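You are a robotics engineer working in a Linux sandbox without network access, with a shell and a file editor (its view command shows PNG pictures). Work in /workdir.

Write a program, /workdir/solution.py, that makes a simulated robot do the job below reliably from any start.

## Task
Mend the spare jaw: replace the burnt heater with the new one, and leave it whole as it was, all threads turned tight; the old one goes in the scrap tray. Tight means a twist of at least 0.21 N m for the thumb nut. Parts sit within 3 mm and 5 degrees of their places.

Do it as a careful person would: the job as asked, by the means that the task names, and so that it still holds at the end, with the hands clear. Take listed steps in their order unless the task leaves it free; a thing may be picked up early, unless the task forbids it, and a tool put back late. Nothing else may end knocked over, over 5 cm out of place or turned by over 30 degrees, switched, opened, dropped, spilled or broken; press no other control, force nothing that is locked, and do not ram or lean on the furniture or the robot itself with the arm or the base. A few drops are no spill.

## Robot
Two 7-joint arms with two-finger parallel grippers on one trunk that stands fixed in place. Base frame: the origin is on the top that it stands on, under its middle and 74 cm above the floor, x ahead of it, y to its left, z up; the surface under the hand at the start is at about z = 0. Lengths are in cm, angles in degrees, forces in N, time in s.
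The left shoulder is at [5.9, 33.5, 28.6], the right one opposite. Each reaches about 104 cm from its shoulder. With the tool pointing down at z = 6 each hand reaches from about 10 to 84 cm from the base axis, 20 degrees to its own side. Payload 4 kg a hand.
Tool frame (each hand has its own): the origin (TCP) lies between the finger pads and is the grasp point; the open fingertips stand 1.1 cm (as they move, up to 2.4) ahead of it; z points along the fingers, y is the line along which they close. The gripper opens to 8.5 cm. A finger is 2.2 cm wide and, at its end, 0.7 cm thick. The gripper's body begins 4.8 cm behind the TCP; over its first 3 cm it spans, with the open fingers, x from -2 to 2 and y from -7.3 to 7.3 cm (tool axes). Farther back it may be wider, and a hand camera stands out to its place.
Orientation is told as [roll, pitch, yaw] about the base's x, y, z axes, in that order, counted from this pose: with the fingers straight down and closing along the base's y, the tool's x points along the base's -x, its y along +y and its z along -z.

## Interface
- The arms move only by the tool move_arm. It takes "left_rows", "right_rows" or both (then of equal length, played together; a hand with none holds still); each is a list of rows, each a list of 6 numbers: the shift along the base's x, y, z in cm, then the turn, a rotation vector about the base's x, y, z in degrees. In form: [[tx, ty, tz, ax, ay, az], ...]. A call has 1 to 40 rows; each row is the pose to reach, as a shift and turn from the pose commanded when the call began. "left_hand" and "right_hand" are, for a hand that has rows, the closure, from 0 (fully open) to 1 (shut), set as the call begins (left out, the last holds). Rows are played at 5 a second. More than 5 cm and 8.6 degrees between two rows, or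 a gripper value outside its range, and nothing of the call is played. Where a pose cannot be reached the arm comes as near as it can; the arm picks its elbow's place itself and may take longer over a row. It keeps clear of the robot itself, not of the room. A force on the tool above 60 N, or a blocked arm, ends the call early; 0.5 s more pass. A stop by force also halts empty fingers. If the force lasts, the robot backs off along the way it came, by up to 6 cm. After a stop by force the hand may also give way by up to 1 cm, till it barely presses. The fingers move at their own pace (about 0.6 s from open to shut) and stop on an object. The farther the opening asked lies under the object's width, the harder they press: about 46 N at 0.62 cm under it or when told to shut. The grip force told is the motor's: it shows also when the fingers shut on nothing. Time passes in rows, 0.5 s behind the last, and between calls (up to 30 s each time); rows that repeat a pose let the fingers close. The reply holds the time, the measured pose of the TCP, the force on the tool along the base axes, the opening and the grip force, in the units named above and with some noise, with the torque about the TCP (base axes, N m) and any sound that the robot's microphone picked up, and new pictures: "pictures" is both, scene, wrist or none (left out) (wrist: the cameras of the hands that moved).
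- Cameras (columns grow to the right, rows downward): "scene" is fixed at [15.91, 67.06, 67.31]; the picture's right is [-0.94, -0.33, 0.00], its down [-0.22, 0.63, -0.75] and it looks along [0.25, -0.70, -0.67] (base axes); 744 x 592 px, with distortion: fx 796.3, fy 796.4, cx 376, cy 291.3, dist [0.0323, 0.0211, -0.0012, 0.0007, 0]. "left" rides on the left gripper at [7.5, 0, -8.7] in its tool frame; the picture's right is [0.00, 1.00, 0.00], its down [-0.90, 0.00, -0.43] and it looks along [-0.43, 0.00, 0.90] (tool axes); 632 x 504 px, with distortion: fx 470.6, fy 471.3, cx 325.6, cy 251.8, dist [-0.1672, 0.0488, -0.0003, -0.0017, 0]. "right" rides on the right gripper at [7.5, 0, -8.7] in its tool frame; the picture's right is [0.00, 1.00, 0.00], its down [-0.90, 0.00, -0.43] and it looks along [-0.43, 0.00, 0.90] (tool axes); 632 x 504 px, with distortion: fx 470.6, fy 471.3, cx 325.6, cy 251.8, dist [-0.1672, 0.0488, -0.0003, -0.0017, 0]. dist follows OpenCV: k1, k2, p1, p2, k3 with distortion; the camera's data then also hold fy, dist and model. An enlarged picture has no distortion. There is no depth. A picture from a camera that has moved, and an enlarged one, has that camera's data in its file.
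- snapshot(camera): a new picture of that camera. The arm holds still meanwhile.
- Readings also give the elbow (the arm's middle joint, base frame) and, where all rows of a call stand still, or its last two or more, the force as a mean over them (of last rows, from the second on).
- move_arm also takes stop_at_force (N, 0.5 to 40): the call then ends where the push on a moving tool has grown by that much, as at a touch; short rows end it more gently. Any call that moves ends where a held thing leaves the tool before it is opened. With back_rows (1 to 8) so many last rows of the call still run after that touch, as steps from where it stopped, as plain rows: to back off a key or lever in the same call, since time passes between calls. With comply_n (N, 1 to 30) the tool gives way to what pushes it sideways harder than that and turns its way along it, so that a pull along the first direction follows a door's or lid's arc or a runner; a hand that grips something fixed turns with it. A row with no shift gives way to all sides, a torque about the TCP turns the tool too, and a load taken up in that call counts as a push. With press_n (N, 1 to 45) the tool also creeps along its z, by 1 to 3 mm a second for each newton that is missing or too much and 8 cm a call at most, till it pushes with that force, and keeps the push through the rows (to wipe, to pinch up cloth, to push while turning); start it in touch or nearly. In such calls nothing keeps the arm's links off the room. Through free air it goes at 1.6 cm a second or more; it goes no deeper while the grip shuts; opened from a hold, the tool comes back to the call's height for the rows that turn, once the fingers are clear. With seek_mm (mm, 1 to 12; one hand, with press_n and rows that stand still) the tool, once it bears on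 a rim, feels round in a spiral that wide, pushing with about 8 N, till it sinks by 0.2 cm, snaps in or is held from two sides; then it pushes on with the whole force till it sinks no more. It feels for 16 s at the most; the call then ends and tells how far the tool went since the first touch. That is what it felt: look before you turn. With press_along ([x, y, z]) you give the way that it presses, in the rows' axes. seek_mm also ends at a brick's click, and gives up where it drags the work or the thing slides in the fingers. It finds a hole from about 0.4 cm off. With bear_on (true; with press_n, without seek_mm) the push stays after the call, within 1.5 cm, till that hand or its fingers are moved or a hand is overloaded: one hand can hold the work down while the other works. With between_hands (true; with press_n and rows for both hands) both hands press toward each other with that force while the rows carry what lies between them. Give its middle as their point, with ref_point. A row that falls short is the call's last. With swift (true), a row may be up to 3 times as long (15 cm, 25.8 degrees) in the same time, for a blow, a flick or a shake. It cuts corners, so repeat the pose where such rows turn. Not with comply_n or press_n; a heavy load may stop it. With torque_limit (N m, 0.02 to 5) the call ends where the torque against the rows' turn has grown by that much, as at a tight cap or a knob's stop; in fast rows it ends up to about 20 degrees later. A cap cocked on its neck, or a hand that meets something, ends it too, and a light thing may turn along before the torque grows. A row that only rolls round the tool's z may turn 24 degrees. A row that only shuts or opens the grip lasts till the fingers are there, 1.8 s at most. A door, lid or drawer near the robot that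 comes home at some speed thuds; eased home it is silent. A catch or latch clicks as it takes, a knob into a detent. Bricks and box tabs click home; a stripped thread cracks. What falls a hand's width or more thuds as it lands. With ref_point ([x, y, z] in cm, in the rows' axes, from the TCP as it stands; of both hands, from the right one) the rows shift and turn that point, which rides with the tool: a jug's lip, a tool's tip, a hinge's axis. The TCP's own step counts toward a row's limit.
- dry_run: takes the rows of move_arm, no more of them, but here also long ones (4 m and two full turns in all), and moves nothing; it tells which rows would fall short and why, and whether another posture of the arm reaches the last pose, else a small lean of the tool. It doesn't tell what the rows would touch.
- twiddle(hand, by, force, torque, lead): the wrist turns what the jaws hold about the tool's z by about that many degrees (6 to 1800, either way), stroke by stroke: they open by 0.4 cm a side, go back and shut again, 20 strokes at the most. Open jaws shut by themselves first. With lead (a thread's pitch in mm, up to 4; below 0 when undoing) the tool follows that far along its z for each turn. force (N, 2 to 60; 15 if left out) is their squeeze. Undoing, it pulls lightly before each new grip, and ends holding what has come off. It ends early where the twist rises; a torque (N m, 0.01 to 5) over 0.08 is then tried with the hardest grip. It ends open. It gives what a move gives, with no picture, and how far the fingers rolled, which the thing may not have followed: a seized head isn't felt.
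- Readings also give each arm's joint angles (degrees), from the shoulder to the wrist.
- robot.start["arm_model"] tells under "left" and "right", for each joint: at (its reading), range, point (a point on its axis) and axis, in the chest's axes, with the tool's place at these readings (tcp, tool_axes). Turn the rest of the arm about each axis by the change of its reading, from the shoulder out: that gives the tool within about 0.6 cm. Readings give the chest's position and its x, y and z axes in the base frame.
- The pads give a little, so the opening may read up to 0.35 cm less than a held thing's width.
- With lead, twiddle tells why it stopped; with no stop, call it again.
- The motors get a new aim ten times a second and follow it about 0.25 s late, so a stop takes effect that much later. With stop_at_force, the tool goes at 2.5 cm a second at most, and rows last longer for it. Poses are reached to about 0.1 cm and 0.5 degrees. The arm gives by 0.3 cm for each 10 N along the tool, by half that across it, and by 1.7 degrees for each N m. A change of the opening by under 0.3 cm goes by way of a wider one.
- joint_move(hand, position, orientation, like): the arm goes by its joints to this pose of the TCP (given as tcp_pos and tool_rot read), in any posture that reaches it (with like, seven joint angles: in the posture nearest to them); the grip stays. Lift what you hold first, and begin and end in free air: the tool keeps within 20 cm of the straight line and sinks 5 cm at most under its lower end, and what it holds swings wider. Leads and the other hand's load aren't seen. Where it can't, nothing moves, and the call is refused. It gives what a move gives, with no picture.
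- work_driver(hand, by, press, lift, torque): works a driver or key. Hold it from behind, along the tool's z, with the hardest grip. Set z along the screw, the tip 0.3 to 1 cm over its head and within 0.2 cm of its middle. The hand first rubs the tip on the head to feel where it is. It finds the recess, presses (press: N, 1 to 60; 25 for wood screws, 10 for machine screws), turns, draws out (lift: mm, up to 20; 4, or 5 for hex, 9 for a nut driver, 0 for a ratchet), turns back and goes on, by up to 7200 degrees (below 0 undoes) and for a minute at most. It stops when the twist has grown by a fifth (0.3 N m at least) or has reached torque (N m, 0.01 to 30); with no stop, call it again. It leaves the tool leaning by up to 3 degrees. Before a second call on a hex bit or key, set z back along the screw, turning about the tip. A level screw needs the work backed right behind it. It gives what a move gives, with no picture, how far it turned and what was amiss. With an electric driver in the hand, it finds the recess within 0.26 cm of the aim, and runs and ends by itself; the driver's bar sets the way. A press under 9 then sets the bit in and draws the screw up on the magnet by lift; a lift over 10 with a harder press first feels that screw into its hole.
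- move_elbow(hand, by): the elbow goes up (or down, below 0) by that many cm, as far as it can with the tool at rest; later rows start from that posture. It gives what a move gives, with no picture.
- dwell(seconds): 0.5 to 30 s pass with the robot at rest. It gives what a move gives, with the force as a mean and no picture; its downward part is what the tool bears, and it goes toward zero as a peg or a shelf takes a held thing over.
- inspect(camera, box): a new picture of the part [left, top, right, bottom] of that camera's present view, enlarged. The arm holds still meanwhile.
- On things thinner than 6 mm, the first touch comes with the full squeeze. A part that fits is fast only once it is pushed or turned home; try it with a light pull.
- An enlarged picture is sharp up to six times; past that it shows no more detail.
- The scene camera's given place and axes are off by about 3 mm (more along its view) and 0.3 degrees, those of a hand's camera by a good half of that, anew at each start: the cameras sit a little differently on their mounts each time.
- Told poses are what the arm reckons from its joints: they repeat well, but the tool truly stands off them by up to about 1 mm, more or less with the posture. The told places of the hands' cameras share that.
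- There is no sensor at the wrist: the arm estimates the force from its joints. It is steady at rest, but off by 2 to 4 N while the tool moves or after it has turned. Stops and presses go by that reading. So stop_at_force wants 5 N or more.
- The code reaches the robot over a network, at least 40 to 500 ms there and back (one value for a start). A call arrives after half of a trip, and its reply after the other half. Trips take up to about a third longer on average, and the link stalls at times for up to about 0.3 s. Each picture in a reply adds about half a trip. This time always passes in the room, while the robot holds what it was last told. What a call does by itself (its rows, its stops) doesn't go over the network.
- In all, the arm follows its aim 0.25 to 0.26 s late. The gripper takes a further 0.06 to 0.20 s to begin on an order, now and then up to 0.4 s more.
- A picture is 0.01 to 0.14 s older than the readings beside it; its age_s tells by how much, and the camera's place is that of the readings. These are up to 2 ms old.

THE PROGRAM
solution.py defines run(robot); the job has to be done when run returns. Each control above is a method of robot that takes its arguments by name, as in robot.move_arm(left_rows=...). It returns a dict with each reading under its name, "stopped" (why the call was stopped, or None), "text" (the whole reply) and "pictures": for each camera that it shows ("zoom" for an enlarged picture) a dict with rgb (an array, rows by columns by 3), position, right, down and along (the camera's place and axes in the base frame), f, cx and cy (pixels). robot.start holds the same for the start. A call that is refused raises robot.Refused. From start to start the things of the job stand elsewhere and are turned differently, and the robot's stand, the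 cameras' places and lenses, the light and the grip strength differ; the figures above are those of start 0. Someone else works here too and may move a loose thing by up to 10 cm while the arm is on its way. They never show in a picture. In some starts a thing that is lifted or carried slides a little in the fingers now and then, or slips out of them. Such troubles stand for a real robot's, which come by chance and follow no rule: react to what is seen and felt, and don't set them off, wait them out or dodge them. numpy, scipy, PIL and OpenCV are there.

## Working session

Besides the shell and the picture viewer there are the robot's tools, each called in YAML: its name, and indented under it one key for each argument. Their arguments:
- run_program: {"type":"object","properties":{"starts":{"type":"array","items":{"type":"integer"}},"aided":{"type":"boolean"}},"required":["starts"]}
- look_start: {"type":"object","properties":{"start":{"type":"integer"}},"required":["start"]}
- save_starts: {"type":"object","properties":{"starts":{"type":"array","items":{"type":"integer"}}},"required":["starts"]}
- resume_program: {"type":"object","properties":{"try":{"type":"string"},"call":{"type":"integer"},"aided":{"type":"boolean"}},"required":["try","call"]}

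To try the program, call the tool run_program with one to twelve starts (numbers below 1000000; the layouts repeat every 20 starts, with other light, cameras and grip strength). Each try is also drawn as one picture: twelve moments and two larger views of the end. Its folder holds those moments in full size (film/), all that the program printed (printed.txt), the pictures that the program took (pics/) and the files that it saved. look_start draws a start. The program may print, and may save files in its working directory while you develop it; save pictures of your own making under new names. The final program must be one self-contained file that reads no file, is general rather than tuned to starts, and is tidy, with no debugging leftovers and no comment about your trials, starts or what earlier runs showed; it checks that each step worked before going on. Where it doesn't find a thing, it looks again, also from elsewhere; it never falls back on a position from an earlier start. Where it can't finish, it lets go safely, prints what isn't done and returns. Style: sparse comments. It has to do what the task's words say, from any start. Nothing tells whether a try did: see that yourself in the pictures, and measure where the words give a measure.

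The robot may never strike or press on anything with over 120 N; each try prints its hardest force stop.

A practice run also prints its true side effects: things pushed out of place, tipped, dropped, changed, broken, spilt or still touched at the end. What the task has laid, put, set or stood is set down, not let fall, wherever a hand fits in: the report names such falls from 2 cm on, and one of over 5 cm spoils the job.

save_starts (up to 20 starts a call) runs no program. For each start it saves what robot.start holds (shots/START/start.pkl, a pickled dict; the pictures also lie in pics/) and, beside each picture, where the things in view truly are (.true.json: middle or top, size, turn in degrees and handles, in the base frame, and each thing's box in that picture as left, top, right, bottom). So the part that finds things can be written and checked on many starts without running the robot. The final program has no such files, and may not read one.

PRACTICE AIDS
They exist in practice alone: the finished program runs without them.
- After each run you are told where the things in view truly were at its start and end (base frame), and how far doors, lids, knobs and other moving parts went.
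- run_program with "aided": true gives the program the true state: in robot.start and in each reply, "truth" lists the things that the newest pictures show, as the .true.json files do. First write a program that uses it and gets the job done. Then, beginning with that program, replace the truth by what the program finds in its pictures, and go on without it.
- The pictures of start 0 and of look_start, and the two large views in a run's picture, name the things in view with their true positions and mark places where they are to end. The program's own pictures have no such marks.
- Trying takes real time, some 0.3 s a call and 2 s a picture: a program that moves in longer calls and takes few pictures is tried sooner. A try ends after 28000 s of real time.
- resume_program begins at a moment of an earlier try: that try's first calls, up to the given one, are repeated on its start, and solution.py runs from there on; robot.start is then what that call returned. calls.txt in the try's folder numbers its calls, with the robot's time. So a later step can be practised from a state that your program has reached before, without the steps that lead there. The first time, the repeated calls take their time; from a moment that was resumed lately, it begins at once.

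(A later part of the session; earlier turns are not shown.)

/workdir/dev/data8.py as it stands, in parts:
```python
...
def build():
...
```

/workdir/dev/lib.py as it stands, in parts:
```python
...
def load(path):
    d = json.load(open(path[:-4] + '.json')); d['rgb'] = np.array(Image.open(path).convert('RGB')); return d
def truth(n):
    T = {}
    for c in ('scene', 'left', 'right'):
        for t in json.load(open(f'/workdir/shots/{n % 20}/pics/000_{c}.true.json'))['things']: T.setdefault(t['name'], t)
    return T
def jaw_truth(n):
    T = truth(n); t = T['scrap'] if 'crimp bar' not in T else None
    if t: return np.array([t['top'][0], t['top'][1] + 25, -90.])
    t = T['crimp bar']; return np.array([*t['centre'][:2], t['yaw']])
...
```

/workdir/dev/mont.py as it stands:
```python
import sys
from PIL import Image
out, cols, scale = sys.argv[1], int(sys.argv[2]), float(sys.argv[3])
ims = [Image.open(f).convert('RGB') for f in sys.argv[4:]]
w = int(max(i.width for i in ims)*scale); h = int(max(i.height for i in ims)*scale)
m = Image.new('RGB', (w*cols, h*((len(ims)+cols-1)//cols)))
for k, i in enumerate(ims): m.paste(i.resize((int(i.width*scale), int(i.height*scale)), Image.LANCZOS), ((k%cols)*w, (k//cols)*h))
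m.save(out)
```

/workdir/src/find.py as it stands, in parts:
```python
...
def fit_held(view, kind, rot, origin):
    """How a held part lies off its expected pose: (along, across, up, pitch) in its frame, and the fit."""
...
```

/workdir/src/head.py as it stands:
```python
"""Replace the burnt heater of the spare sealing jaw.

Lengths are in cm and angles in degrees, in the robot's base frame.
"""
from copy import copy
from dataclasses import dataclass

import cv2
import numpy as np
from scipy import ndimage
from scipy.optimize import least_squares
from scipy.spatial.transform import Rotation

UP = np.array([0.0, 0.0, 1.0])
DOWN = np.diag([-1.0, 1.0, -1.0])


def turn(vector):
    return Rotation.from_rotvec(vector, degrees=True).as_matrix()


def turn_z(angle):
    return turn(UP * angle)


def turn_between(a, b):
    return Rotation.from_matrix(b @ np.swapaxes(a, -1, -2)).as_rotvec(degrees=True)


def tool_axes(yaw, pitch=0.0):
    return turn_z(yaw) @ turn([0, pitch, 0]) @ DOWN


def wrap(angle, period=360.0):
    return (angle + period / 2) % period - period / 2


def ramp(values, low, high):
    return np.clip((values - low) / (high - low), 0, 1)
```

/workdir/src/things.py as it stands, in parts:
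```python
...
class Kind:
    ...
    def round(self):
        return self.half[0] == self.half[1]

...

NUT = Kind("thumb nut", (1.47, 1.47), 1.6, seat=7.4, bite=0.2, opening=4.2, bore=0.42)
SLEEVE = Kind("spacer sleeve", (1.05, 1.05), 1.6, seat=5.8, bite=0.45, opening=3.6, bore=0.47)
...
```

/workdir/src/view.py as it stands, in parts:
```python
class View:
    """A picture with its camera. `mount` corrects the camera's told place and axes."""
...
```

```bash
cd /workdir && cat dev/lib.py dev/pre.py dev/data8.py; echo ==== ; cat /tmp/t.py; echo ====; cat dev/base.py; echo ====; cat dev/e6.py
```

```text
import json, glob, os, pickle, sys, re
from PIL import Image
def load(path):
    d = json.load(open(path[:-4] + '.json')); d['rgb'] = np.array(Image.open(path).convert('RGB')); return d
def truth(n):
    T = {}
    for c in ('scene', 'left', 'right'):
        for t in json.load(open(f'/workdir/shots/{n % 20}/pics/000_{c}.true.json'))['things']: T.setdefault(t['name'], t)
    return T
def jaw_truth(n):
    T = truth(n); t = T['scrap'] if 'crimp bar' not in T else None
    if t: return np.array([t['top'][0], t['top'][1] + 25, -90.])
    t = T['crimp bar']; return np.array([*t['centre'][:2], t['yaw']])
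def tile(ims, cols, out):
    h = max(i.shape[0] for i in ims); w = max(i.shape[1] for i in ims)
    m = np.zeros((h * ((len(ims) + cols - 1) // cols), w * cols, 3), np.uint8)
    for k, i in enumerate(ims):
        i = np.clip(i, 0, 255).astype(np.uint8)
        if i.ndim == 2: i = np.dstack([i] * 3)
        m[k // cols * h:k // cols * h + i.shape[0], k % cols * w:k % cols * w + i.shape[1]] = i
    Image.fromarray(m).save(out)
np.set_printoptions(precision=2, suppress=True, linewidth=170)
exec(''.join(open('/workdir/'+f).read() for f in ('src/head.py','src/view.py','src/edges.py','src/things.py','src/find.py','dev/lib.py')))
import time
exec(open('/workdir/dev/pre.py').read())
K={'nut':NUT,'sleeve':SLEEVE,'bar':BAR,'new':HEATER,'burnt':BURNT}
t=np.radians(25.45); A=np.array([[0,1,0],[-np.cos(t),0,-np.sin(t)],[-np.sin(t),0,np.cos(t)]])
def tool(v):
    R=v.told_axes.T@A; return R, v.told_position-R@[7.5,0,-8.87]
def build():
    items=[]
    for d in sorted(glob.glob('/workdir/runs/008_*')):
        n=int(d.split('start')[1]); J=jaw_truth(n)
        vs=[View(load(f),None,8.5) for f in sorted(glob.glob(d+'/pics/*_left.png'))[1:4]]
        x,m,q=calibrate(vs,[tool(v) for v in vs],J)
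        print(n,x-J,m,round(q,2)); off=np.r_[x[:2]-J[:2],0]
        files=sorted(glob.glob(d+'/pics/*_left.png')); pos=[np.array(json.load(open(f[:-4]+'.json'))['position']) for f in files]
        k=0
        for l in open(d+'/log.txt'):
            g=re.match(r't=([\d.]+) (.*?) ?l (\[.*?\]) (\[.*?\]) e .* w ([\d.]+) ([\d.]+) j',l)
            if g: tcp,rot,w,F=np.array(eval(g[3])),eval(g[4]),float(g[5]),float(g[6])
            g=re.match(r'\s+T (.*) (\[.*\]) (\S+) (\S+)',l)
            if not g: continue
            cam=tcp+Rotation.from_euler('xyz',rot,degrees=True).as_matrix()@DOWN@[7.5,0,-8.87]
            c=[i for i in range(k,len(files)) if np.linalg.norm(pos[i]-cam)<0.2]
            if not c: continue
            k=c[0]; f=files[k]; k+=1
            key=[s for s in K if s in g[1]][0]; c=np.array(eval(g[2]))+off
            if np.hypot(*(c-tcp)[:2])<10: items.append(dict(n=n,f=f,key=key,c=c,yaw=float(g[3]),tilt=g[4],m=m,w=w,F=F,tcp=tcp,hy=rot[2]))
    pickle.dump(items,open('/tmp/items.pkl','wb'))
if not os.path.exists('/tmp/items.pkl'): build()
items=pickle.load(open('/tmp/items.pkl','rb'))
def overlay(v,kind,R,o,size=(330,200),zoom=2,gain=1.3):
    e=kind.edges((v.position-o)@R); P=e.points@R.T+o; px=v.project(P)
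    im=cv2.resize(v.rgb,None,fx=zoom,fy=zoom,interpolation=cv2.INTER_CUBIC)*gain
    for p,s in zip(px,v.sees(P)): cv2.circle(im,(int((p[0]+.5)*zoom),int((p[1]+.5)*zoom)),1,(255,0,255) if s else (255,255,0),-1)
    c=((px.max(0)+px.min(0))/2*zoom).astype(int); im=np.pad(im,((800,800),(800,800),(0,0)))
    return im[c[1]+800-size[0]:c[1]+800+size[0],c[0]+800-size[1]:c[0]+800+size[1]]
====
exec(open('dev/data8.py').read())
res={};ims={}
for it in items:
    kind=K[it['key']]; c=it['c']; v=View(load(it['f']),it['m'],it['w'])
    if c[2]<1.3:
        cs=[s for s in part_candidates(v,kind,c[:2],12) if np.hypot(s[1]-c[0],s[2]-c[1])<2]
        if not cs: continue
        y,q=fit_part(v,kind,cs[0][1:])
        e=np.r_[(y[:2]-c[:2])@turn_z(it['hy'])[:2,:2],0 if kind.round else wrap(y[2]-it['yaw'],180)]
        k=('table',kind.name); res.setdefault(k,[]).append([*e,cs[0][0],q]); R,o=flat(y)
    elif it['F']>20:
        R=turn_z(it['hy']+180); o=c-[0,0,1.0 if kind is BAR else .8]
        y,q=fit_held(v,kind,R,o); k=('held',kind.name)
        res.setdefault(k,[]).append([*y,q]); R,o=R@turn([0,y[3],y[4]]),o+R@y[:3]
    else: continue
    ims.setdefault(k,{}).setdefault(it['n'],overlay(v,kind,R,o,(330,110) if not kind.round else (130,130)))
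for k,r in res.items():
    r=np.array(r); m=np.median(r,0); print(k,len(r),'med',m,'mad',1.48*np.median(abs(r-m),0),'min',np.sort(r[:,-1])[:3])
tile(list(ims['table','new heater'].values())[:4]+list(ims['held','new heater'].values())[:4],8,'pics/m1.png')
tile(sum([list(ims[a,b].values())[:7] for a,b in (('table','spacer sleeve'),('held','spacer sleeve'),('held','thumb nut'))],[]),7,'pics/m2.png')
====
import numpy as np, cv2
from scipy.spatial.transform import Rotation as Rot
DOWN = np.diag([-1.0, 1.0, -1.0])
def rz(a): return Rot.from_euler('z', a, degrees=True).as_matrix()
def pose(yaw=0, pitch=0): return rz(yaw) @ Rot.from_euler('y', pitch, degrees=True).as_matrix() @ DOWN
def clos(w): return float(np.clip(1 - w / 8.6, 0, 1))
class Arm:
    def __init__(s, robot, side, st):
        s.r, s.side, s.st = robot, side, st
        s.sync()
    def sync(s): s.cp, s.cR = s.p, s.R
    def g(s, k): return s.st['last'][s.side + '_' + k]
    @property
    def p(s): return np.array(s.g('tcp_pos'), float)
    @property
    def R(s): return Rot.from_euler('xyz', s.g('tool_rot'), degrees=True).as_matrix() @ DOWN
    def rows(s, p, R=None, step=4.0, turn=8.0):
        d = np.asarray(p, float) - s.cp
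        v = np.zeros(3) if R is None else Rot.from_matrix(R @ s.cR.T).as_rotvec(degrees=True)
        n = min(40, int(max(1, np.ceil(np.linalg.norm(d) / step), np.ceil(np.linalg.norm(v) / turn))))
        return [[float(x) for x in np.r_[d, v] * (i + 1) / n] for i in range(n)]
    def play(s, rows, hand=None, tag='', **kw):
        kw[s.side + '_rows'] = rows
        if hand is not None: kw[s.side + '_hand'] = hand
        r = s.r.move_arm(**kw); s.st['last'] = r
        d, v = np.array(rows[-1][:3]), np.array(rows[-1][3:])
        if r['stopped'] or 'press_n' in kw:
            if np.linalg.norm(v) > 1: s.sync()
            elif np.linalg.norm(d) > 0:
                u = d / np.linalg.norm(d); s.cp = s.cp + u * ((s.p - s.cp) @ u)
            else: s.cp = s.p
        else:
            s.cp = s.cp + d; s.cR = Rot.from_rotvec(v, degrees=True).as_matrix() @ s.cR
        s.log(r, tag)
        return r
    def log(s, r, tag=''):
        print('t=%.1f' % r['time'], tag, s.side[0], s.g('tcp_pos'), s.g('tool_rot'), 'e', (s.p - s.cp).round(2), 'F', s.g('wrist_force'), 'M', s.g('moment'), 'w', s.g('grip_width'), s.g('gripper_force'), 'j', [round(x) for x in s.g('joint angles')])
        known = ('time:', 'left_', 'right_', 'chest ', 'left joints allow', 'right joints allow')
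        for l in r['text'].split('\n'):
            if not l.startswith(known): print('     |', l[:400])
    def go(s, p, R=None, hand=None, step=4.0, **kw):
        return s.play(s.rows(p, R, step), hand, **kw)
    def by(s, d, **kw): return s.go(s.cp + d, **kw)
    def spin(s, yaw, dz=0, rate=23.5, **kw):
        n = int(np.ceil(abs(yaw) / rate))
        return s.play([[0, 0, dz * (i + 1) / n, 0, 0, yaw * (i + 1) / n] for i in range(n)], **kw)
    def grip(s, hand, n=1, **kw):
        return s.play([[0.0] * 6] * n, hand, **kw)
    def call(s, name, **kw):
        r = getattr(s.r, name)(**kw); s.st['last'] = r
        if name != 'dwell': s.sync()
        s.log(r, name); return r
def arms(robot):
    st = {'last': robot.start}
    return Arm(robot, 'left', st), Arm(robot, 'right', st)
def tr(robot, *names):
    T = robot.snapshot(camera='scene')['truth']
    for t in T:
        if any(n in t['name'] for n in names): print('     T', t['name'], t.get('centre'), t.get('yaw'), t.get('tilt'))
    return T
====
def put(A, p, **kw):
    A.go(np.array(p) + [0, 0, 0.6])
    A.go(np.array(p) + [0, 0, -0.2], step=0.15, stop_at_force=6, tag='put', **kw)
def stroke(A, yaw, dz, extra, hand, **kw):
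    n = int(np.ceil(abs(yaw) / 23.5))
    return A.play([[0.0] * 6] * 3 + [[0, 0, dz * (i + 1) / n + extra * min(1, (i + 1) / 3), 0, 0, yaw * (i + 1) / n] for i in range(n)], hand, **kw)
Y0 = 10
def unscrew(A, xy):
    A.go([*xy, 13], pose(Y0), hand=clos(4.2), pictures='wrist')
    A.go([*xy, 9.8])
    for i in range(18):
        stroke(A, 180, 0.0625, 0.4, 1.0, tag='undo')
        if A.cp[2] - A.p[2] < 0.25:
            A.by([0, 0, 0.4], step=0.2, tag='pull')
            if A.cp[2] - A.p[2] < 0.2: return
            A.by([0, 0, -0.4])
        stroke(A, -180, 0, -0.4, clos(3.8))
    raise SystemExit
def where(robot, name, near):
    T = [t for t in robot.snapshot(camera='left')['truth'] if name in t['name'] and 'centre' in t]
    t = min(T, key=lambda t: np.hypot(*(np.array(t['centre'][:2]) - near[:2])))
    print('     T', t['name'], t['centre'], t['yaw'], t['tilt'])
    return t
def pick(robot, A, name, p, yaw, w):
    p = np.array(p, float)
    A.go([p[0], p[1], 14], pose(yaw), hand=clos(w))
    for i in range(3):
        A.go([p[0], p[1], 7.5], pose(yaw))
        t = where(robot, name, p)
        if np.hypot(*(np.array(t['centre'][:2]) - p[:2])) < 0.25: break
        print('MOVED', name); p[:2] = t['centre'][:2]
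        if 'bar' in name or 'heater' in name: yaw = (t['yaw'] - 10) % 180 + 10
        A.go([A.cp[0], A.cp[1], 14]); A.go([p[0], p[1], 14], pose(yaw))
    A.go(p, step=1.5); A.grip(1.0, tag='grip')
    A.go([p[0], p[1], 13], pictures='wrist')
def insert(robot, A, name, xy, z0, z1, offs):
    A.go([*xy, 13], pose(90), pictures='wrist')
    for o in offs:
        A.go([xy[0] + o[0], xy[1] + o[1], z0])
        if o is offs[0]: where(robot, name, np.array(xy))
        A.go([xy[0] + o[0], xy[1] + o[1], z1 - 0.25], step=0.12, stop_at_force=8, tag='INS %s %s want %.2f' % (name, o, z1))
        if A.p[2] < z1 + 0.2: break
        A.go([xy[0] + o[0], xy[1] + o[1], z0])
    where(robot, name, np.array(xy))
def run(robot):
    import sys; sys.stdout = open("log.txt", "w", buffering=1)
    L, R = arms(robot)
    T = robot.start['truth']
    C = np.array([t for t in T if 'bar' in t['name']][0]['centre'][:2])
    H = [t for t in T if 'heater' in t['name']][0]
    k = int(robot.start['pictures']['left']['f'] * 10) % 2
    offs = [(o * k, o * (1 - k)) for o in (0.25, 0.18, 0.12, 0.07, 0)]
    R.go([35, -48, 48], pose(-20))
    L.go([30, 15, 36], pose(0))
    S = [C + (0, 6.2), C + (0, -6.2)]
    P = [C + (-11.5, 1), C + (-11.5, -5), C + (-11.5, -11), C + (-11.5, -17)]
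    for y in (10, 100, 190):
        L.go([*C, 20], pose(y), pictures='wrist')
    L.spin(-100)
    for k in range(2):
        L.go([*S[k], 16], pose(90))
        unscrew(L, S[k])
        dz = L.cp[2] - 0.8 - 0.75 - 7.4
        L.go([*S[k], 13], pictures='wrist', tag='nut up')
        L.go([*P[k], 13], pose(90))
        put(L, [*P[k], 2.4])
        L.grip(clos(4.2))
        L.go([*P[k], 14])
    for k in range(2):
        L.go([*S[k], 13], hand=clos(3.5), pictures='wrist')
        L.go([*S[k], 8.6])
        L.grip(1.0)
        L.go([*S[k], 12], step=0.5, pictures='wrist', tag='sleeve up')
        L.go([*P[k + 2], 12])
        put(L, [*P[k + 2], 2.8])
        L.grip(clos(3.5))
        L.go([*P[k + 2], 14])
    B = C + (10, 0)
    L.go([*C, 16], hand=clos(4.4), pictures='wrist')
    L.go([*C, 6.8])
    L.grip(1.0, pictures='wrist')
    L.go([*C, 12], step=0.4, pictures='wrist', tag='bar up')
    L.go([*B, 12], pictures='wrist')
    put(L, [*B, 2.8])
    L.grip(clos(4.4))
    L.go([*B, 16])
    L.go([*C, 16], hand=clos(3.0), pictures='both')
    L.go([*C, 11])
    h = where(robot, 'burnt', C)
    zt = h['foot_top_z'][1] - 0.75 + 2.37
    L.go([*C, zt], step=1); L.grip(1.0, pictures='wrist', tag='burnt')
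    L.go([*C, 12.5], step=0.6, pictures='wrist')
    Y = C + (0, -23)
    L.go([*Y, 12.5], pictures='wrist')
    put(L, [*Y, 0.4 + 0.85 + 2.37])
    L.grip(clos(3.0)); L.go([*Y, 14], pictures='wrist')
    L.go([*C, 14], pictures='wrist')
    L.go([*C, 14], pose(10), pictures='wrist')
    pick(robot, L, 'new', [*H['centre'][:2], 0.85 + 2.37], (H['yaw'] - 10) % 180 + 10, 3.0)
    insert(robot, L, 'new', C, zt + 1.0, zt, offs)
    L.grip(clos(3.0)); L.go([*C, 14], pictures='wrist')
    pick(robot, L, 'bar', [*B, 2.8], 90, 4.4)
    insert(robot, L, 'bar', C, 11.5, 6.8, offs)
    L.grip(clos(4.4)); L.go([*C, 14], pictures='wrist')
    for k in range(2):
        pick(robot, L, 'sleeve', [*P[k + 2], 2.8], 90, 3.5)
        insert(robot, L, 'sleeve', S[k], 11.5, 8.6, offs)
        L.grip(clos(3.5)); L.go([*S[k], 14], pictures='wrist')
    for k in range(2):
        pick(robot, L, 'nut', [*P[k], 2.4], 90, 4.2)
        xy = S[k] + (offs[2] if k == 0 else offs[4])
        L.go([*xy, 13], pose(190), pictures='wrist')
        L.go([*xy, 11.2])
        L.go([*xy, 10.0], step=0.1, stop_at_force=6, tag='NUT on')
        where(robot, 'nut', xy)
        for i in range(3):
            stroke(L, -180, -0.0625, -0.2, 1.0, tag='NUT start')
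            L.by([0, 0, 0.6], step=0.2, tag='NUT pull')
            held = L.cp[2] - L.p[2] > 0.25
            where(robot, 'nut', xy)
            if held: L.by([0, 0, -0.4]); break
            xy = S[k]
            L.go([*xy, L.cp[2]]); L.spin(180); L.by([0, 0, -0.4])
        for i in range(16):
            stroke(L, 180, 0, 0, clos(3.8))
            L.go([*S[k], L.cp[2]], hand=1.0)
            r = L.spin(-180, -0.0625, torque_limit=0.25, tag='NUT in')
            if r['stopped']:
                t = where(robot, 'nut', xy)
                if t['centre'][2] < 8.25: break
                L.grip(clos(3.8)); L.go(L.cp, pose(10))
        if k == 0:
            L.call('twiddle', hand='left', by=90, force=30, lead=1.25, torque=0.3)
        else:
            L.spin(15); L.spin(-40, rate=2, torque_limit=0.3, tag='NUT tight')
        where(robot, 'nut', xy)
        L.grip(clos(4.2)); L.go([*S[k], 14], pictures='wrist'); L.go([*S[k], 14], pose(90))
    L.go([*C, 22], pictures='both')
```

```bash
cd /workdir && sed -i 's/return im\[c\[1\]+800-size\[0\]:c\[1\]+800+size\[0\],c\[0\]+800-size\[1\]:c\[0\]+800+size\[1\]\]/return np.clip(im[c[1]+800-size[0]:c[1]+800+size[0],c[0]+800-size[1]:c[0]+800+size[1]],0,255).astype(np.uint8)/' dev/data8.py && cp /tmp/t.py dev/t_parts.py && time python dev/t_parts.py; cat dev/e8.py
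```

```text
('table', 'new heater') 12 med [-0.04  0.02  0.08  0.94  0.49] mad [0.08 0.08 0.29 0.02 0.08] min [0.33 0.4  0.43]
('held', 'new heater') 16 med [-0.04 -0.01  0.04 -0.96 -0.29  0.81] mad [0.05 0.04 0.06 0.91 0.29 0.09] min [0.67 0.73 0.75]
('table', 'crimp bar') 13 med [0.02 0.   0.12 0.96 0.82] mad [0.07 0.04 0.1  0.01 0.06] min [0.65 0.68 0.73]
('held', 'crimp bar') 16 med [ 0.02 -0.02  0.06 -0.09  0.01  0.76] mad [0.05 0.05 0.02 0.16 0.08 0.04] min [0.72 0.73 0.73]
('table', 'spacer sleeve') 18 med [0.02 0.03 0.   0.95 0.79] mad [0.03 0.05 0.   0.01 0.04] min [0.75 0.76 0.76]
('held', 'spacer sleeve') 30 med [-0.04  0.    0.01  0.52 -0.    0.65] mad [0.05 0.05 0.03 0.26 0.   0.08] min [0.52 0.54 0.55]
('table', 'thumb nut') 18 med [0.01 0.03 0.   0.93 0.95] mad [0.05 0.04 0.   0.01 0.04] min [0.89 0.89 0.9 ]
('held', 'thumb nut') 92 med [ 0.06 -0.01  0.11  0.    0.    0.81] mad [0.04 0.05 0.03 0.24 0.   0.05] min [0.69 0.71 0.71]
def jm(robot, A, ch, q):
    P, _, R = ch.frames(np.array([q], float))
    o = Rot.from_matrix(R[0] @ DOWN).as_euler('xyz', degrees=True)
    try:
        A.call('joint_move', hand=A.side, position=[float(x) for x in P[0, 7]], orientation=[float(x) for x in o], like=[float(x) for x in q])
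        print('   want', np.round(q), P[0, 7].round(2))
    except robot.Refused as e: print('REFUSED', e)
def ik(ch, side, p, yaw):
    sg = 1 if side == 'left' else -1
    d = np.array(p[:2]) - ch.points[0, :2]
    az = np.degrees(np.arctan2(d[1], d[0]))
    q = np.array([[-sg * az, 30, 0, 90, 0, 60, wrap(180 + sg * az - sg * yaw)]])
    for i in range(12): q, e = ch.step(q, np.array([p], float), tool_axes(yaw)[None], np.array([1, 1, 0, 1, 1, 1, 1.]))
    return q[0]
def run(robot):
    import sys; sys.stdout = open("log.txt", "w", buffering=1)
    L, R = arms(robot)
    ch = {s: Chain(robot.start['arm_model'][s], robot.start) for s in ('left', 'right')}
    T = robot.start['truth']
    for A in (L, R): A.go([A.p[0], A.p[1], 42])
    for A in (L, R): jm(robot, A, ch[A.side], [0, -20, 0, 75, 0, 60, 90])
    C = np.array([t for t in T if 'bar' in t['name'] or 'nut' in t['name'] or 'sleeve' in t['name']][0]['centre'][:2])
    bars = [t for t in T if 'bar' in t['name']]
    if bars: C = np.array(bars[0]['centre'][:2])
    robot.snapshot(camera='scene')
    for A, sg in ((L, 1), (R, -1)):
        c = ch[A.side]
        for p, yaw in (([30, -8 * sg, 38], 90 * sg), ([32, -5 * sg, 38], 180 * sg), ([55, -8 * sg, 38], 90 * sg)):
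            jm(robot, A, c, ik(c, A.side, p, yaw)); robot.snapshot(camera=A.side)
        y0 = 125 * sg if C[0] < 45 else 140 * sg
        for dy, z in ((-135, 24), (-45, 30), (45, 20), (135, 30)):
            yaw = y0 + dy
            p = np.r_[C, z] + tool_axes(yaw)[:, 0] * (-7.5 + (z + 8.7) * 0.33)
            jm(robot, A, c, ik(c, A.side, [p[0], p[1], 36], yaw))
            A.go(p); robot.snapshot(camera=A.side); A.go([p[0], p[1], 36])
        if A is L:
            for rate in (8.5, 12, 16, 23.5):
                jm(robot, A, c, ik(c, A.side, [31, 0, 30], 30))
                A.spin(180, rate=rate, tag='rate %s' % rate); A.spin(-180, rate=rate, tag='back')
            goal = A.cp + [0, 0, -3]; A.go(goal)
            for i in range(4): A.by(goal - A.p, tag='fix'); print('  off', (A.p - goal).round(2))
            for d in ([0, 0, -.5], [0, 0, -.5], [.3, 0, 0], [0, .3, 0]):
                goal += d; A.by(d); print('  off', (A.p - goal).round(2))
                for i in range(2): A.by(goal - A.p, tag='fix'); print('  off', (A.p - goal).round(2))
            print(robot.dry_run(left_rows=[[12 - A.cp[0], 3 - A.cp[1], 0, 0, 0, 0], [12 - A.cp[0], 3 - A.cp[1], -27, 0, 0, 0]]))
            print(robot.dry_run(left_rows=[[0, 0, -3, 0, 0, 0]]))
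            A.go([A.p[0], A.p[1], 38])
        jm(robot, A, c, [0, -20, 0, 75, 0, 60, 90])
real	0m31.267s
user	0m25.949s
sys	0m5.729s
```

View /workdir/pics/m1.png

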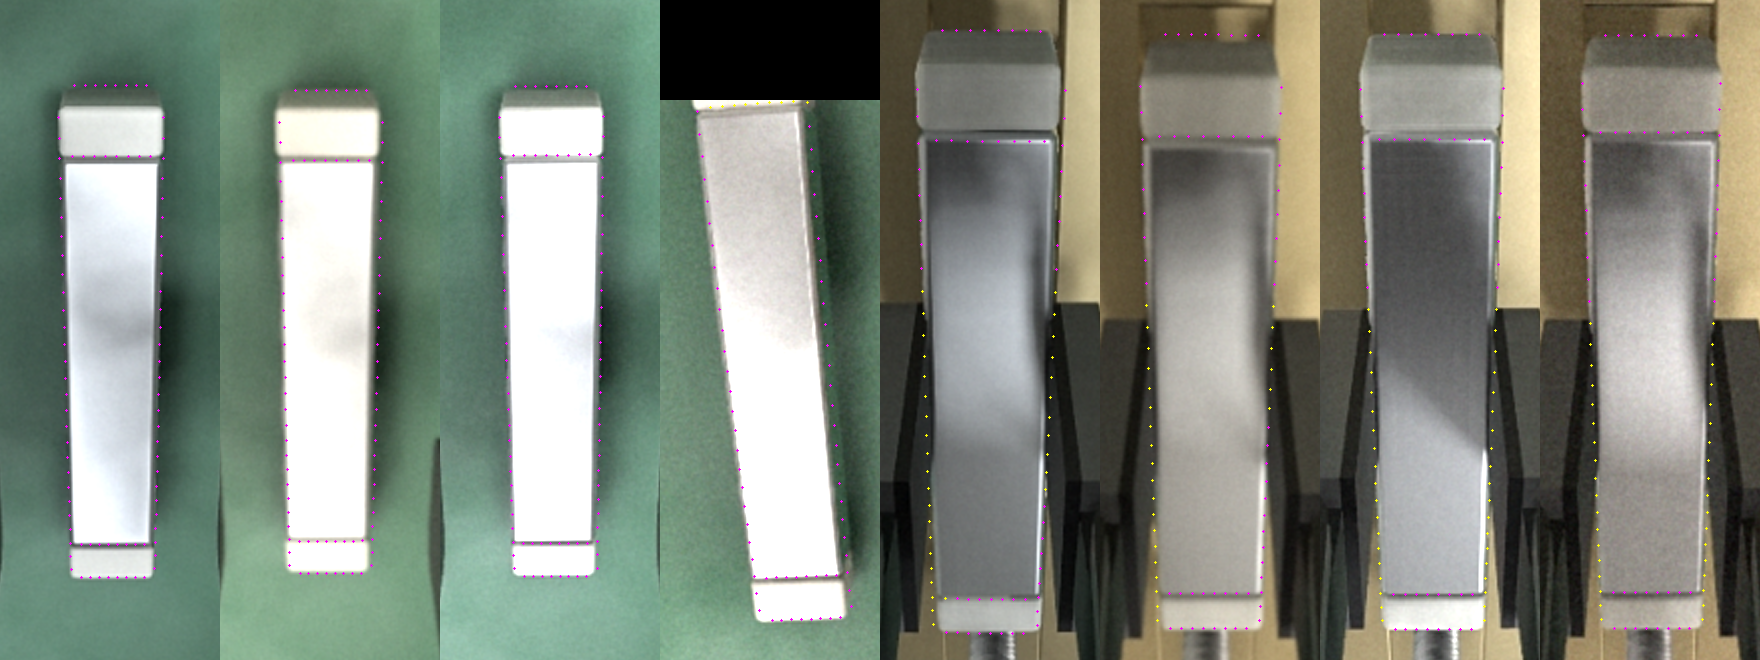

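View /workdir/pics/m2.png

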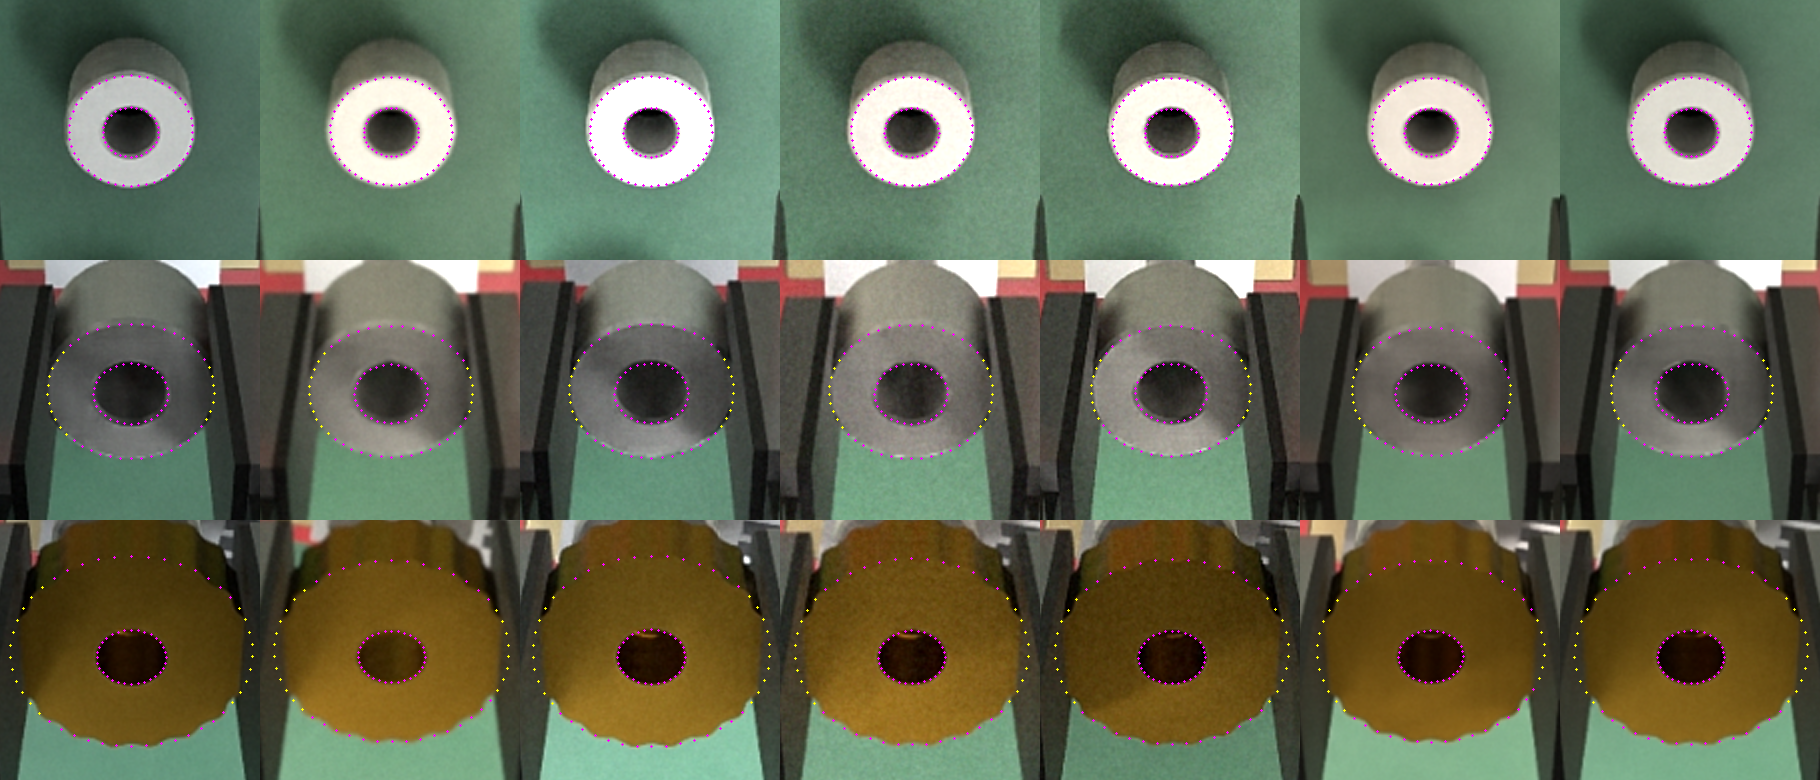

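```bash
cd /workdir && python - <<'E'
exec(open('dev/pre.py').read())
for n in range(20):
    T=truth(n)
    print(n, jaw_truth(n), '; '.join('%s %s %s'%(k[:14], np.round(t.get('centre',t.get('top'))).astype(int).tolist()[:2], (np.round(t.get('size',[0])).astype(int).tolist() if 'heater' not in k else round(t['yaw']))) for k,t in T.items() if not any(s in k for s in ('nut','sleeve','bar','scrap','burnt'))))
s=pickle.load(open('shots/0/start.pkl','rb'))
for k,v in s['arm_model']['left'].items(): print(k,np.round(v,2).tolist() if not isinstance(v,str) else v)
E
grep -h -A3 "NUT tight\|twiddle" runs/008_start{0,20,42}/log.txt | cut -c1-230 | head -30
```

```text
0 [ 31.5  -5.  -90. ] new heater [28, 23] 152; leaflet [61, -8] [42, 19, 26]
1 [ 26.5   5.  -90. ] new heater [18, 19] 85; leaflet [48, 14] [42, 19, 26]
2 [ 31.5   0.  -90. ] new heater [32, 17] -34; leaflet [58, -13] [42, 19, 26]
3 [ 31.5   5.  -90. ] new heater [43, 20] 160; leaflet [61, -4] [42, 19, 26]
4 [55.  -3.5  0. ] new heater [45, 6] -19; leaflet [68, 21] [42, 19, 26]
5 [ 21.5   0.  -90. ] new heater [4, 10] 139; leaflet [49, 3] [42, 19, 26]
6 [ 26.5   5.  -90. ] new heater [33, 23] -70; leaflet [56, 11] [42, 19, 26]
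7 [ 31.5  -5.  -90. ] new heater [24, 20] 47; leaflet [54, 8] [42, 19, 26]
8 [ 31.5   0.  -90. ] new heater [27, 22] -87; leaflet [61, 8] [42, 19, 26]
9 [ 31.5   0.  -90. ] leaflet [56, -5] [42, 19, 26]
10 [ 26.5  10.  -90. ] leaflet [54, 0] [42, 19, 26]
11 [ 26.5   5.  -90. ] new heater [5, 18] 89; leaflet [52, 8] [42, 19, 26]
12 [ 26.5   5.  -90. ] new heater [24, 25] -90; leaflet [57, 9] [42, 19, 26]
13 [ 26.5   0.  -90. ] new heater [12, 3] 156; leaflet [54, -8] [42, 19, 26]
14 [55.  -3.5  0. ] new heater [31, 5] 96; leaflet [67, 24] [42, 19, 26]
15 [ 26.5   0.  -90. ] new heater [13, 4] 118; leaflet [48, 6] [42, 19, 26]
16 [ 31.5   0.  -90. ] new heater [22, 24] 107; leaflet [57, -8] [42, 19, 26]
17 [ 21.5 -10.  -90. ] new heater [21, 23] 26; leaflet [48, -19] [42, 19, 26]
18 [ 26.5  -5.  -90. ] new heater [22, 27] -29; leaflet [48, 0] [42, 19, 26]
19 [ 31.5   0.  -90. ] new heater [23, 23] -3; leaflet [57, -1] [42, 19, 26]
at [-7.78, 20.59, -48.61, 81.88, 15.36, 84.42, 139.52]
range [[-175.0, 175.0], [-126.0, 126.0], [-175.0, 175.0], [2.0, 145.0], [-175.0, 175.0], [-117.0, 117.0], [-175.0, 175.0]]
point [[6.0, 33.0, -12.83], [5.93, 33.53, 0.0], [13.17, 35.17, 19.7], [20.12, 35.69, 39.56], [35.51, 21.74, 37.69], [43.51, 14.88, 36.65], [43.49, 14.87, 19.9]]
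axis [[0.0, 0.0, -1.0], [-0.14, 0.99, 0.0], [0.35, 0.05, 0.94], [0.61, 0.75, -0.26], [0.76, -0.65, -0.1], [0.65, 0.76, -0.0], [-0.0, 0.0, -1.0]]
t=568.3 twiddle l [31.43, 1.39, 9.67] [-0.3, -0.3, 104.6] e [0. 0. 0.] F [-1.9, 1.3, -3.6] M [-0.2, -0.27, -0.11] w 4.19 0.1 j [60, 30, 12, 112, -8, 39, 32]
     | fingers rolled: 1.0
     | strokes: 2
     | stopped: the twist at the wrist rose to the torque asked for
--
t=704.4 NUT tight l [31.49, -11.2, 10.0] [-0.4, 0.2, 159.4] e [0. 0. 0.] F [-2.1, 1.7, -1.6] M [-0.13, -0.29, -0.06] w 2.82 45.9 j [89, 48, 51, 91, -41, 61, -6]
     | stopped in row 9 (left hand): the torque grew by the amount asked; the commanded pose is now the measured one
     T thumb nut [31.5, -11.2, 8.2] -110.0 0
t=706.0  l [31.5, -11.2, 10.0] [-0.4, 0.2, 159.4] e [0.01 0.   0.  ] F [-1.3, 1.1, -1.0] M [-0.14, -0.07, 0.09] w 4.19 0.1 j [89, 48, 51, 91, -41, 61, -6]
--
t=558.3 twiddle l [31.58, 1.13, 10.01] [-0.1, 0.2, 138.8] e [0. 0. 0.] F [-0.6, -0.8, -0.4] M [0.1, -0.01, -0.02] w 4.21 0.1 j [70, 31, 26, 112, -20, 42, 9]
     | fingers rolled: 1.0
     | strokes: 2
     | stopped: the twist at the wrist rose to the torque asked for
--
t=695.2 NUT tight l [31.55, -11.21, 10.01] [-0.1, -0.2, 77.4] e [0. 0. 0.] F [2.6, 0.7, 1.6] M [-0.13, 0.36, -0.21] w 2.81 35.6 j [56, 40, -6, 90, 5, 51, 39]
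     | stopped in row 11 (left hand): the torque grew by the amount asked; the commanded pose is now the measured one
     T thumb nut [31.5, -11.2, 8.2] 168.0 0
t=696.7  l [31.56, -11.19, 10.0] [0.0, -0.2, 77.7] e [ 0.01  0.02 -0.01] F [1.6, 0.3, 0.9] M [-0.05, 0.19, 0.02] w 4.12 0.1 j [56, 40, -6, 90, 5, 51, 38]
--
t=534.5 twiddle l [31.4, 6.17, 9.8] [0.0, 0.1, 168.4] e [0. 0. 0.] F [-1.1, -1.4, 1.0] M [0.32, -0.16, 0.01] w 4.21 0.0 j [85, 35, 54, 120, -40, 46, 6]
     | fingers rolled: 2.0
     | strokes: 2
     | stopped: the twist at the wrist rose to the torque asked for
--
t=664.9 NUT tight l [31.48, -6.22, 9.82] [0.0, 0.2, 175.3] e [0. 0. 0.] F [-0.1, 0.5, -0.7] M [0.01, 0.06, -0.02] w 2.81 46.4 j [87, 42, 48, 100, -38, 54, -19]
     | stopped in row 8 (left hand): the torque grew by the amount asked; the commanded pose is now the measured one
     T thumb nut [31.5, -6.2, 8.2] -95.0 0
t=666.5  l [31.48, -6.22, 9.82] [0.0, 0.1, 175.4] e [0. 0. 0.] F [-0.2, -0.5, -1.5] M [0.1, 0.01, 0.03] w 4.21 0.0 j [87, 42, 48, 100, -38, 54, -19]Traceback (most recent call last):
  File "<stdin>", line 6, in <module>
    return _wrapfunc(a, 'round', decimals=decimals, out=out)
    return _wrapit(obj, method, *args, **kwds)
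    result = getattr(arr, method)(*args, **kwds)
numpy._core._exceptions._UFuncOutputCastingError: Cannot cast ufunc 'multiply' output from dtype('float64') to dtype('bool') with casting rule 'same_kind'
```

```bash
cd /workdir && ls runs/010_start205/pics | tr '\n' ' '; python dev/mont.py pics/m1.png 3 0.7 $(for n in 204 205 210 211 213 215; do ls runs/010_start$n/pics/*_scene.png | sed -n 2p; done)
```

```text
000_left.json 000_left.png 000_right.json 000_right.png 000_scene.json 000_scene.png 006_scene.json 006_scene.png 008_left.json 008_left.png 011_left.json 011_left.png 014_left.json 014_left.png 018_left.json 018_left.png 023_left.json 023_left.png 028_left.json 028_left.png 033_left.json 033_left.png 078_right.json 078_right.png 080_right.json 080_right.png 083_right.json 083_right.png 087_right.json 087_right.png 092_right.json 092_right.png 097_right.json 097_right.png 101_right.json 101_right.png 
```

View /workdir/pics/m1.png

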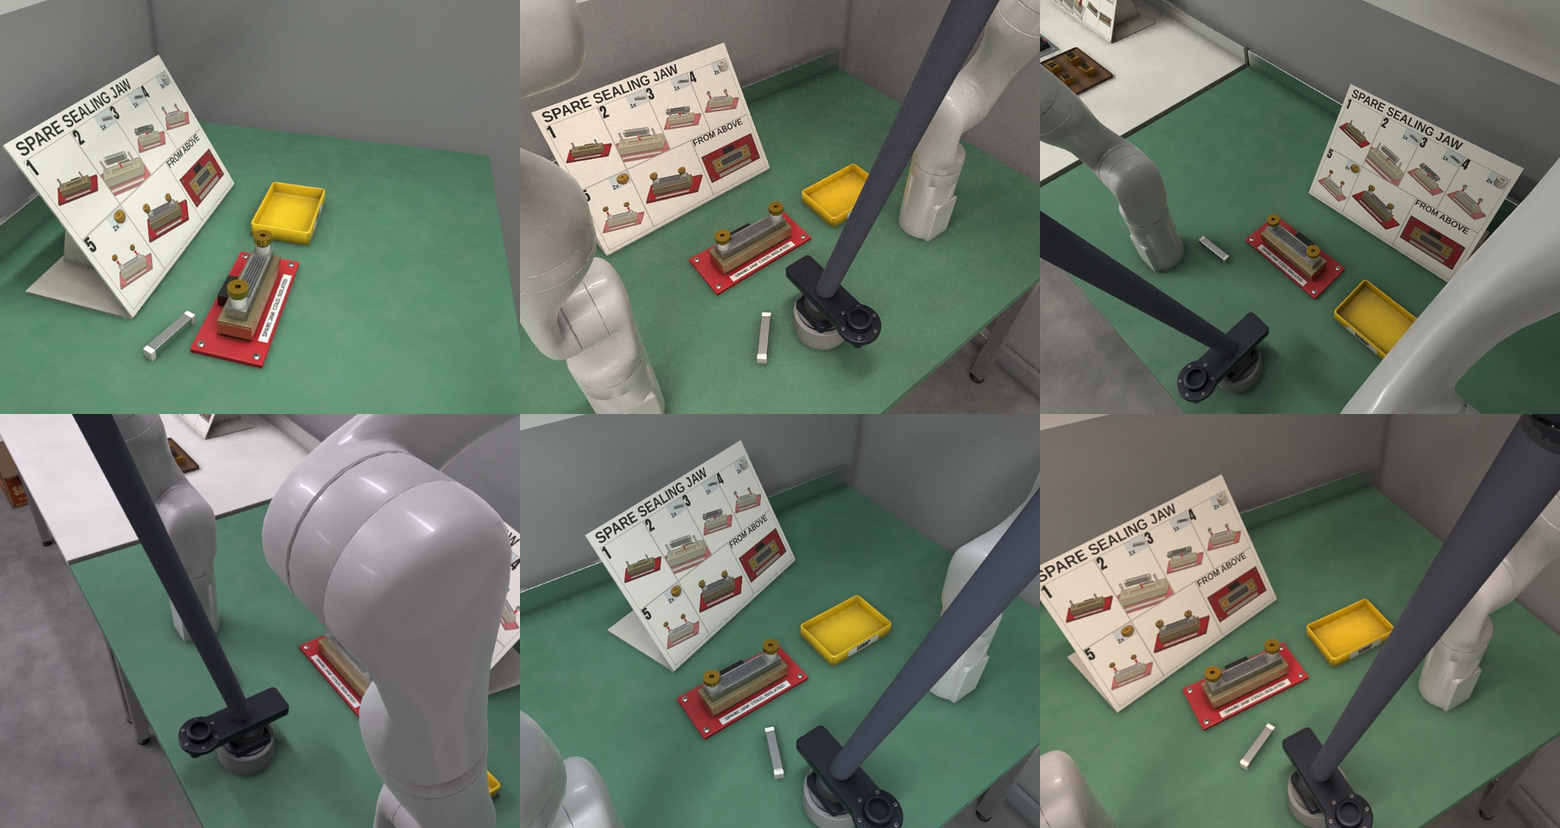

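```bash
cd /workdir
grep -h "out of reach" runs/0*/log.txt runs/00[3-7]*/printed.txt | cut -c1-330 | sort | uniq -c | sort -rn | head -4
python - <<'E'
exec(open('dev/pre.py').read())
def ray(n,px,axis,val):
    v=View(load(sorted(glob.glob(f'runs/010_start{n}/pics/*_scene.png'))[1]))
    d=np.r_[(np.array(px)/0.7-v.centre)/v.focal,1]@v.axes
    return v.position+d*(val-v.position[axis])/d[axis]
print(ray(205,(828-520,285),1,0),ray(205,(975-520,0),1,0))
print(ray(210,(1235-1040,345),1,0),ray(210,(0,232),1,0))
print(ray(211,(235,705-414),1,0),ray(211,(62,0),1,0))
for z in (10,12): print(z,[ray(205,p,2,z) for p in ((787-520,272),(808-520,256),(880-520,325),(860-520,322))],[ray(211,p,2,z) for p in ((277,688-414),(289,710-414),(180,737-414))])
E
cat > /tmp/t2.py <<'E'
exec(open('dev/data8.py').read())
import dataclasses
V=[(it,View(load(it['f']),it['m'],it['w'])) for it in items if it['key']=='nut' and it['F']>20 and it['c'][2]>1.3][::4]
for r,b in ((1.47,.42),(1.49,.42),(1.47,.43),(1.49,.43),(1.5,.44)):
    kind=dataclasses.replace(NUT,half=(r,r),bore=b)
    o=np.array([np.r_[fit_held(v,kind,turn_z(it['hy']+180),it['c']-[0,0,.8])] for it,v in V])
    print(r,b,np.median(o,0),o.std(0))
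E
python /tmp/t2.py
```

```text
      2      | left hand out of reach, approached as far as the arm can: row 2 (row 2: joint 4, 6 at its end (1 is at the shoulder); short by 3.1 cm and 0.0 degrees)
      1      | left hand out of reach, approached as far as the arm can: row 5 (row 5: the arm would meet the robot's body; short by 0.8 cm and 7.0 degrees)
      1      | left hand out of reach, approached as far as the arm can: row 3 (row 3: joint 6, 7 at its end (1 is at the shoulder); short by 0.2 cm and 8.0 degrees)
      1      | left hand out of reach, approached as far as the arm can: row 2 (row 2: joint 4 at its end (1 is at the shoulder); short by 1.4 cm and 0.0 degrees)
[-1.46  0.   12.78] [-13.69   0.    62.05]
[0.7  0.   7.82] [-13.21   0.    60.53]
[-1.    0.   13.89] [-16.16   0.    64.49]
10 [array([ 6.3 ,  2.21, 10.  ]), array([ 6.81, -2.89, 10.  ]), array([-10.72,  -2.81,  10.  ]), array([-8.42, -0.73, 10.  ])] [array([ 8.33,  2.43, 10.  ]), array([ 7.65, -2.64, 10.  ]), array([-10.33,   1.43,  10.  ])]
12 [array([ 5.08,  3.18, 12.  ]), array([ 5.58, -1.76, 12.  ]), array([-11.43,  -1.69,  12.  ]), array([-9.2 ,  0.33, 12.  ])] [array([ 7.45,  1.02, 12.  ]), array([ 6.78, -3.92, 12.  ]), array([-10.71,   0.05,  12.  ])]
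1.47 0.42 [ 0.07 -0.01  0.12  0.    0.    0.82] [0.04 0.04 0.04 0.25 0.   0.06]
1.49 0.42 [ 0.05 -0.    0.08 -0.49 -0.    0.8 ] [0.04 0.04 0.04 0.24 0.   0.05]
1.47 0.43 [-0.01 -0.    0.01  0.06 -0.    0.84] [0.05 0.04 0.04 0.29 0.   0.05]
1.49 0.43 [-0.02 -0.   -0.   -0.31 -0.    0.82] [0.05 0.04 0.05 0.25 0.   0.05]
1.5 0.44 [-0.1  -0.   -0.12 -0.52 -0.    0.84] [0.05 0.04 0.04 0.24 0.   0.05]
```

```bash
cd /workdir && grep -h -B2 -A3 "short by 3.1 cm" runs/0*/log.txt | cut -c1-200 | head -8; sed -i 's/opening=4.2, bore=0.42/opening=4.2, bore=0.43/' src/things.py; head -12 runs/010_start205/calls.txt | cut -c1-200; cat runs/010_start205/printed.txt | head -5; ls runs/010_start205
```

```text
t=38.9  l [55.43, -8.76, 30.03] [0.2, 0.0, 94.8] e [-0.03 -0.01  0.03] F [-2.0, 0.3, 1.9] M [0.45, -0.15, 0.3] w 8.53 0.0 j [41, 55, 5, 20, -4, 105, 46]
t=40.5  l [55.37, -8.72, 32.86] [-0.1, 0.2, 95.3] e [-0.09  0.03 -3.14] F [-1.7, 0.3, 2.1] M [0.28, -0.05, 0.36] w 8.53 0.0 j [40, 61, 5, 1, -5, 118, 45]
     | left hand out of reach, approached as far as the arm can: row 2 (row 2: joint 4, 6 at its end (1 is at the shoulder); short by 3.1 cm and 0.0 degrees)
t=45.5 joint_move l [56.97, -3.32, 35.95] [0.2, 0.2, -175.3] e [0. 0. 0.] F [-3.1, 0.7, 1.5] M [0.42, -0.22, 0.54] w 8.53 0.0 j [36, 54, 7, 10, -6, 116, -39]
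   want [ 35.  56.   0.   7.  -0. 118. -40.] [56.96 -3.33 36.  ]
t=47.4  l [56.9, -3.3, 19.99] [0.0, 0.0, -174.8] e [-0.06  0.03 -0.01] F [-2.9, -0.1, 1.9] M [0.36, -0.14, 0.43] w 8.53 0.1 j [38, 48, 7, 52, -5, 80, -38]
--
t=41.5  l [55.35, -8.75, 30.09] [0.2, 0.0, 94.8] e [-0.11  0.    0.09] F [-1.2, -0.4, 4.5] M [0.3, -0.31, 0.12] w 8.53 0.1 j [41, 55, 4, 20, -3, 105, 46]
1 1.4 s move_arm
2 2.6 s move_arm
3 6.0 s joint_move
4 9.5 s joint_move
5 9.6 s snapshot
6 13.4 s joint_move
7 13.5 s snapshot
8 18.6 s joint_move
9 18.7 s snapshot
10 24.9 s joint_move
11 24.9 s snapshot
12 29.4 s joint_move
calls.txt
film
film.png
log.txt
pics
printed.txt
solution.py
```

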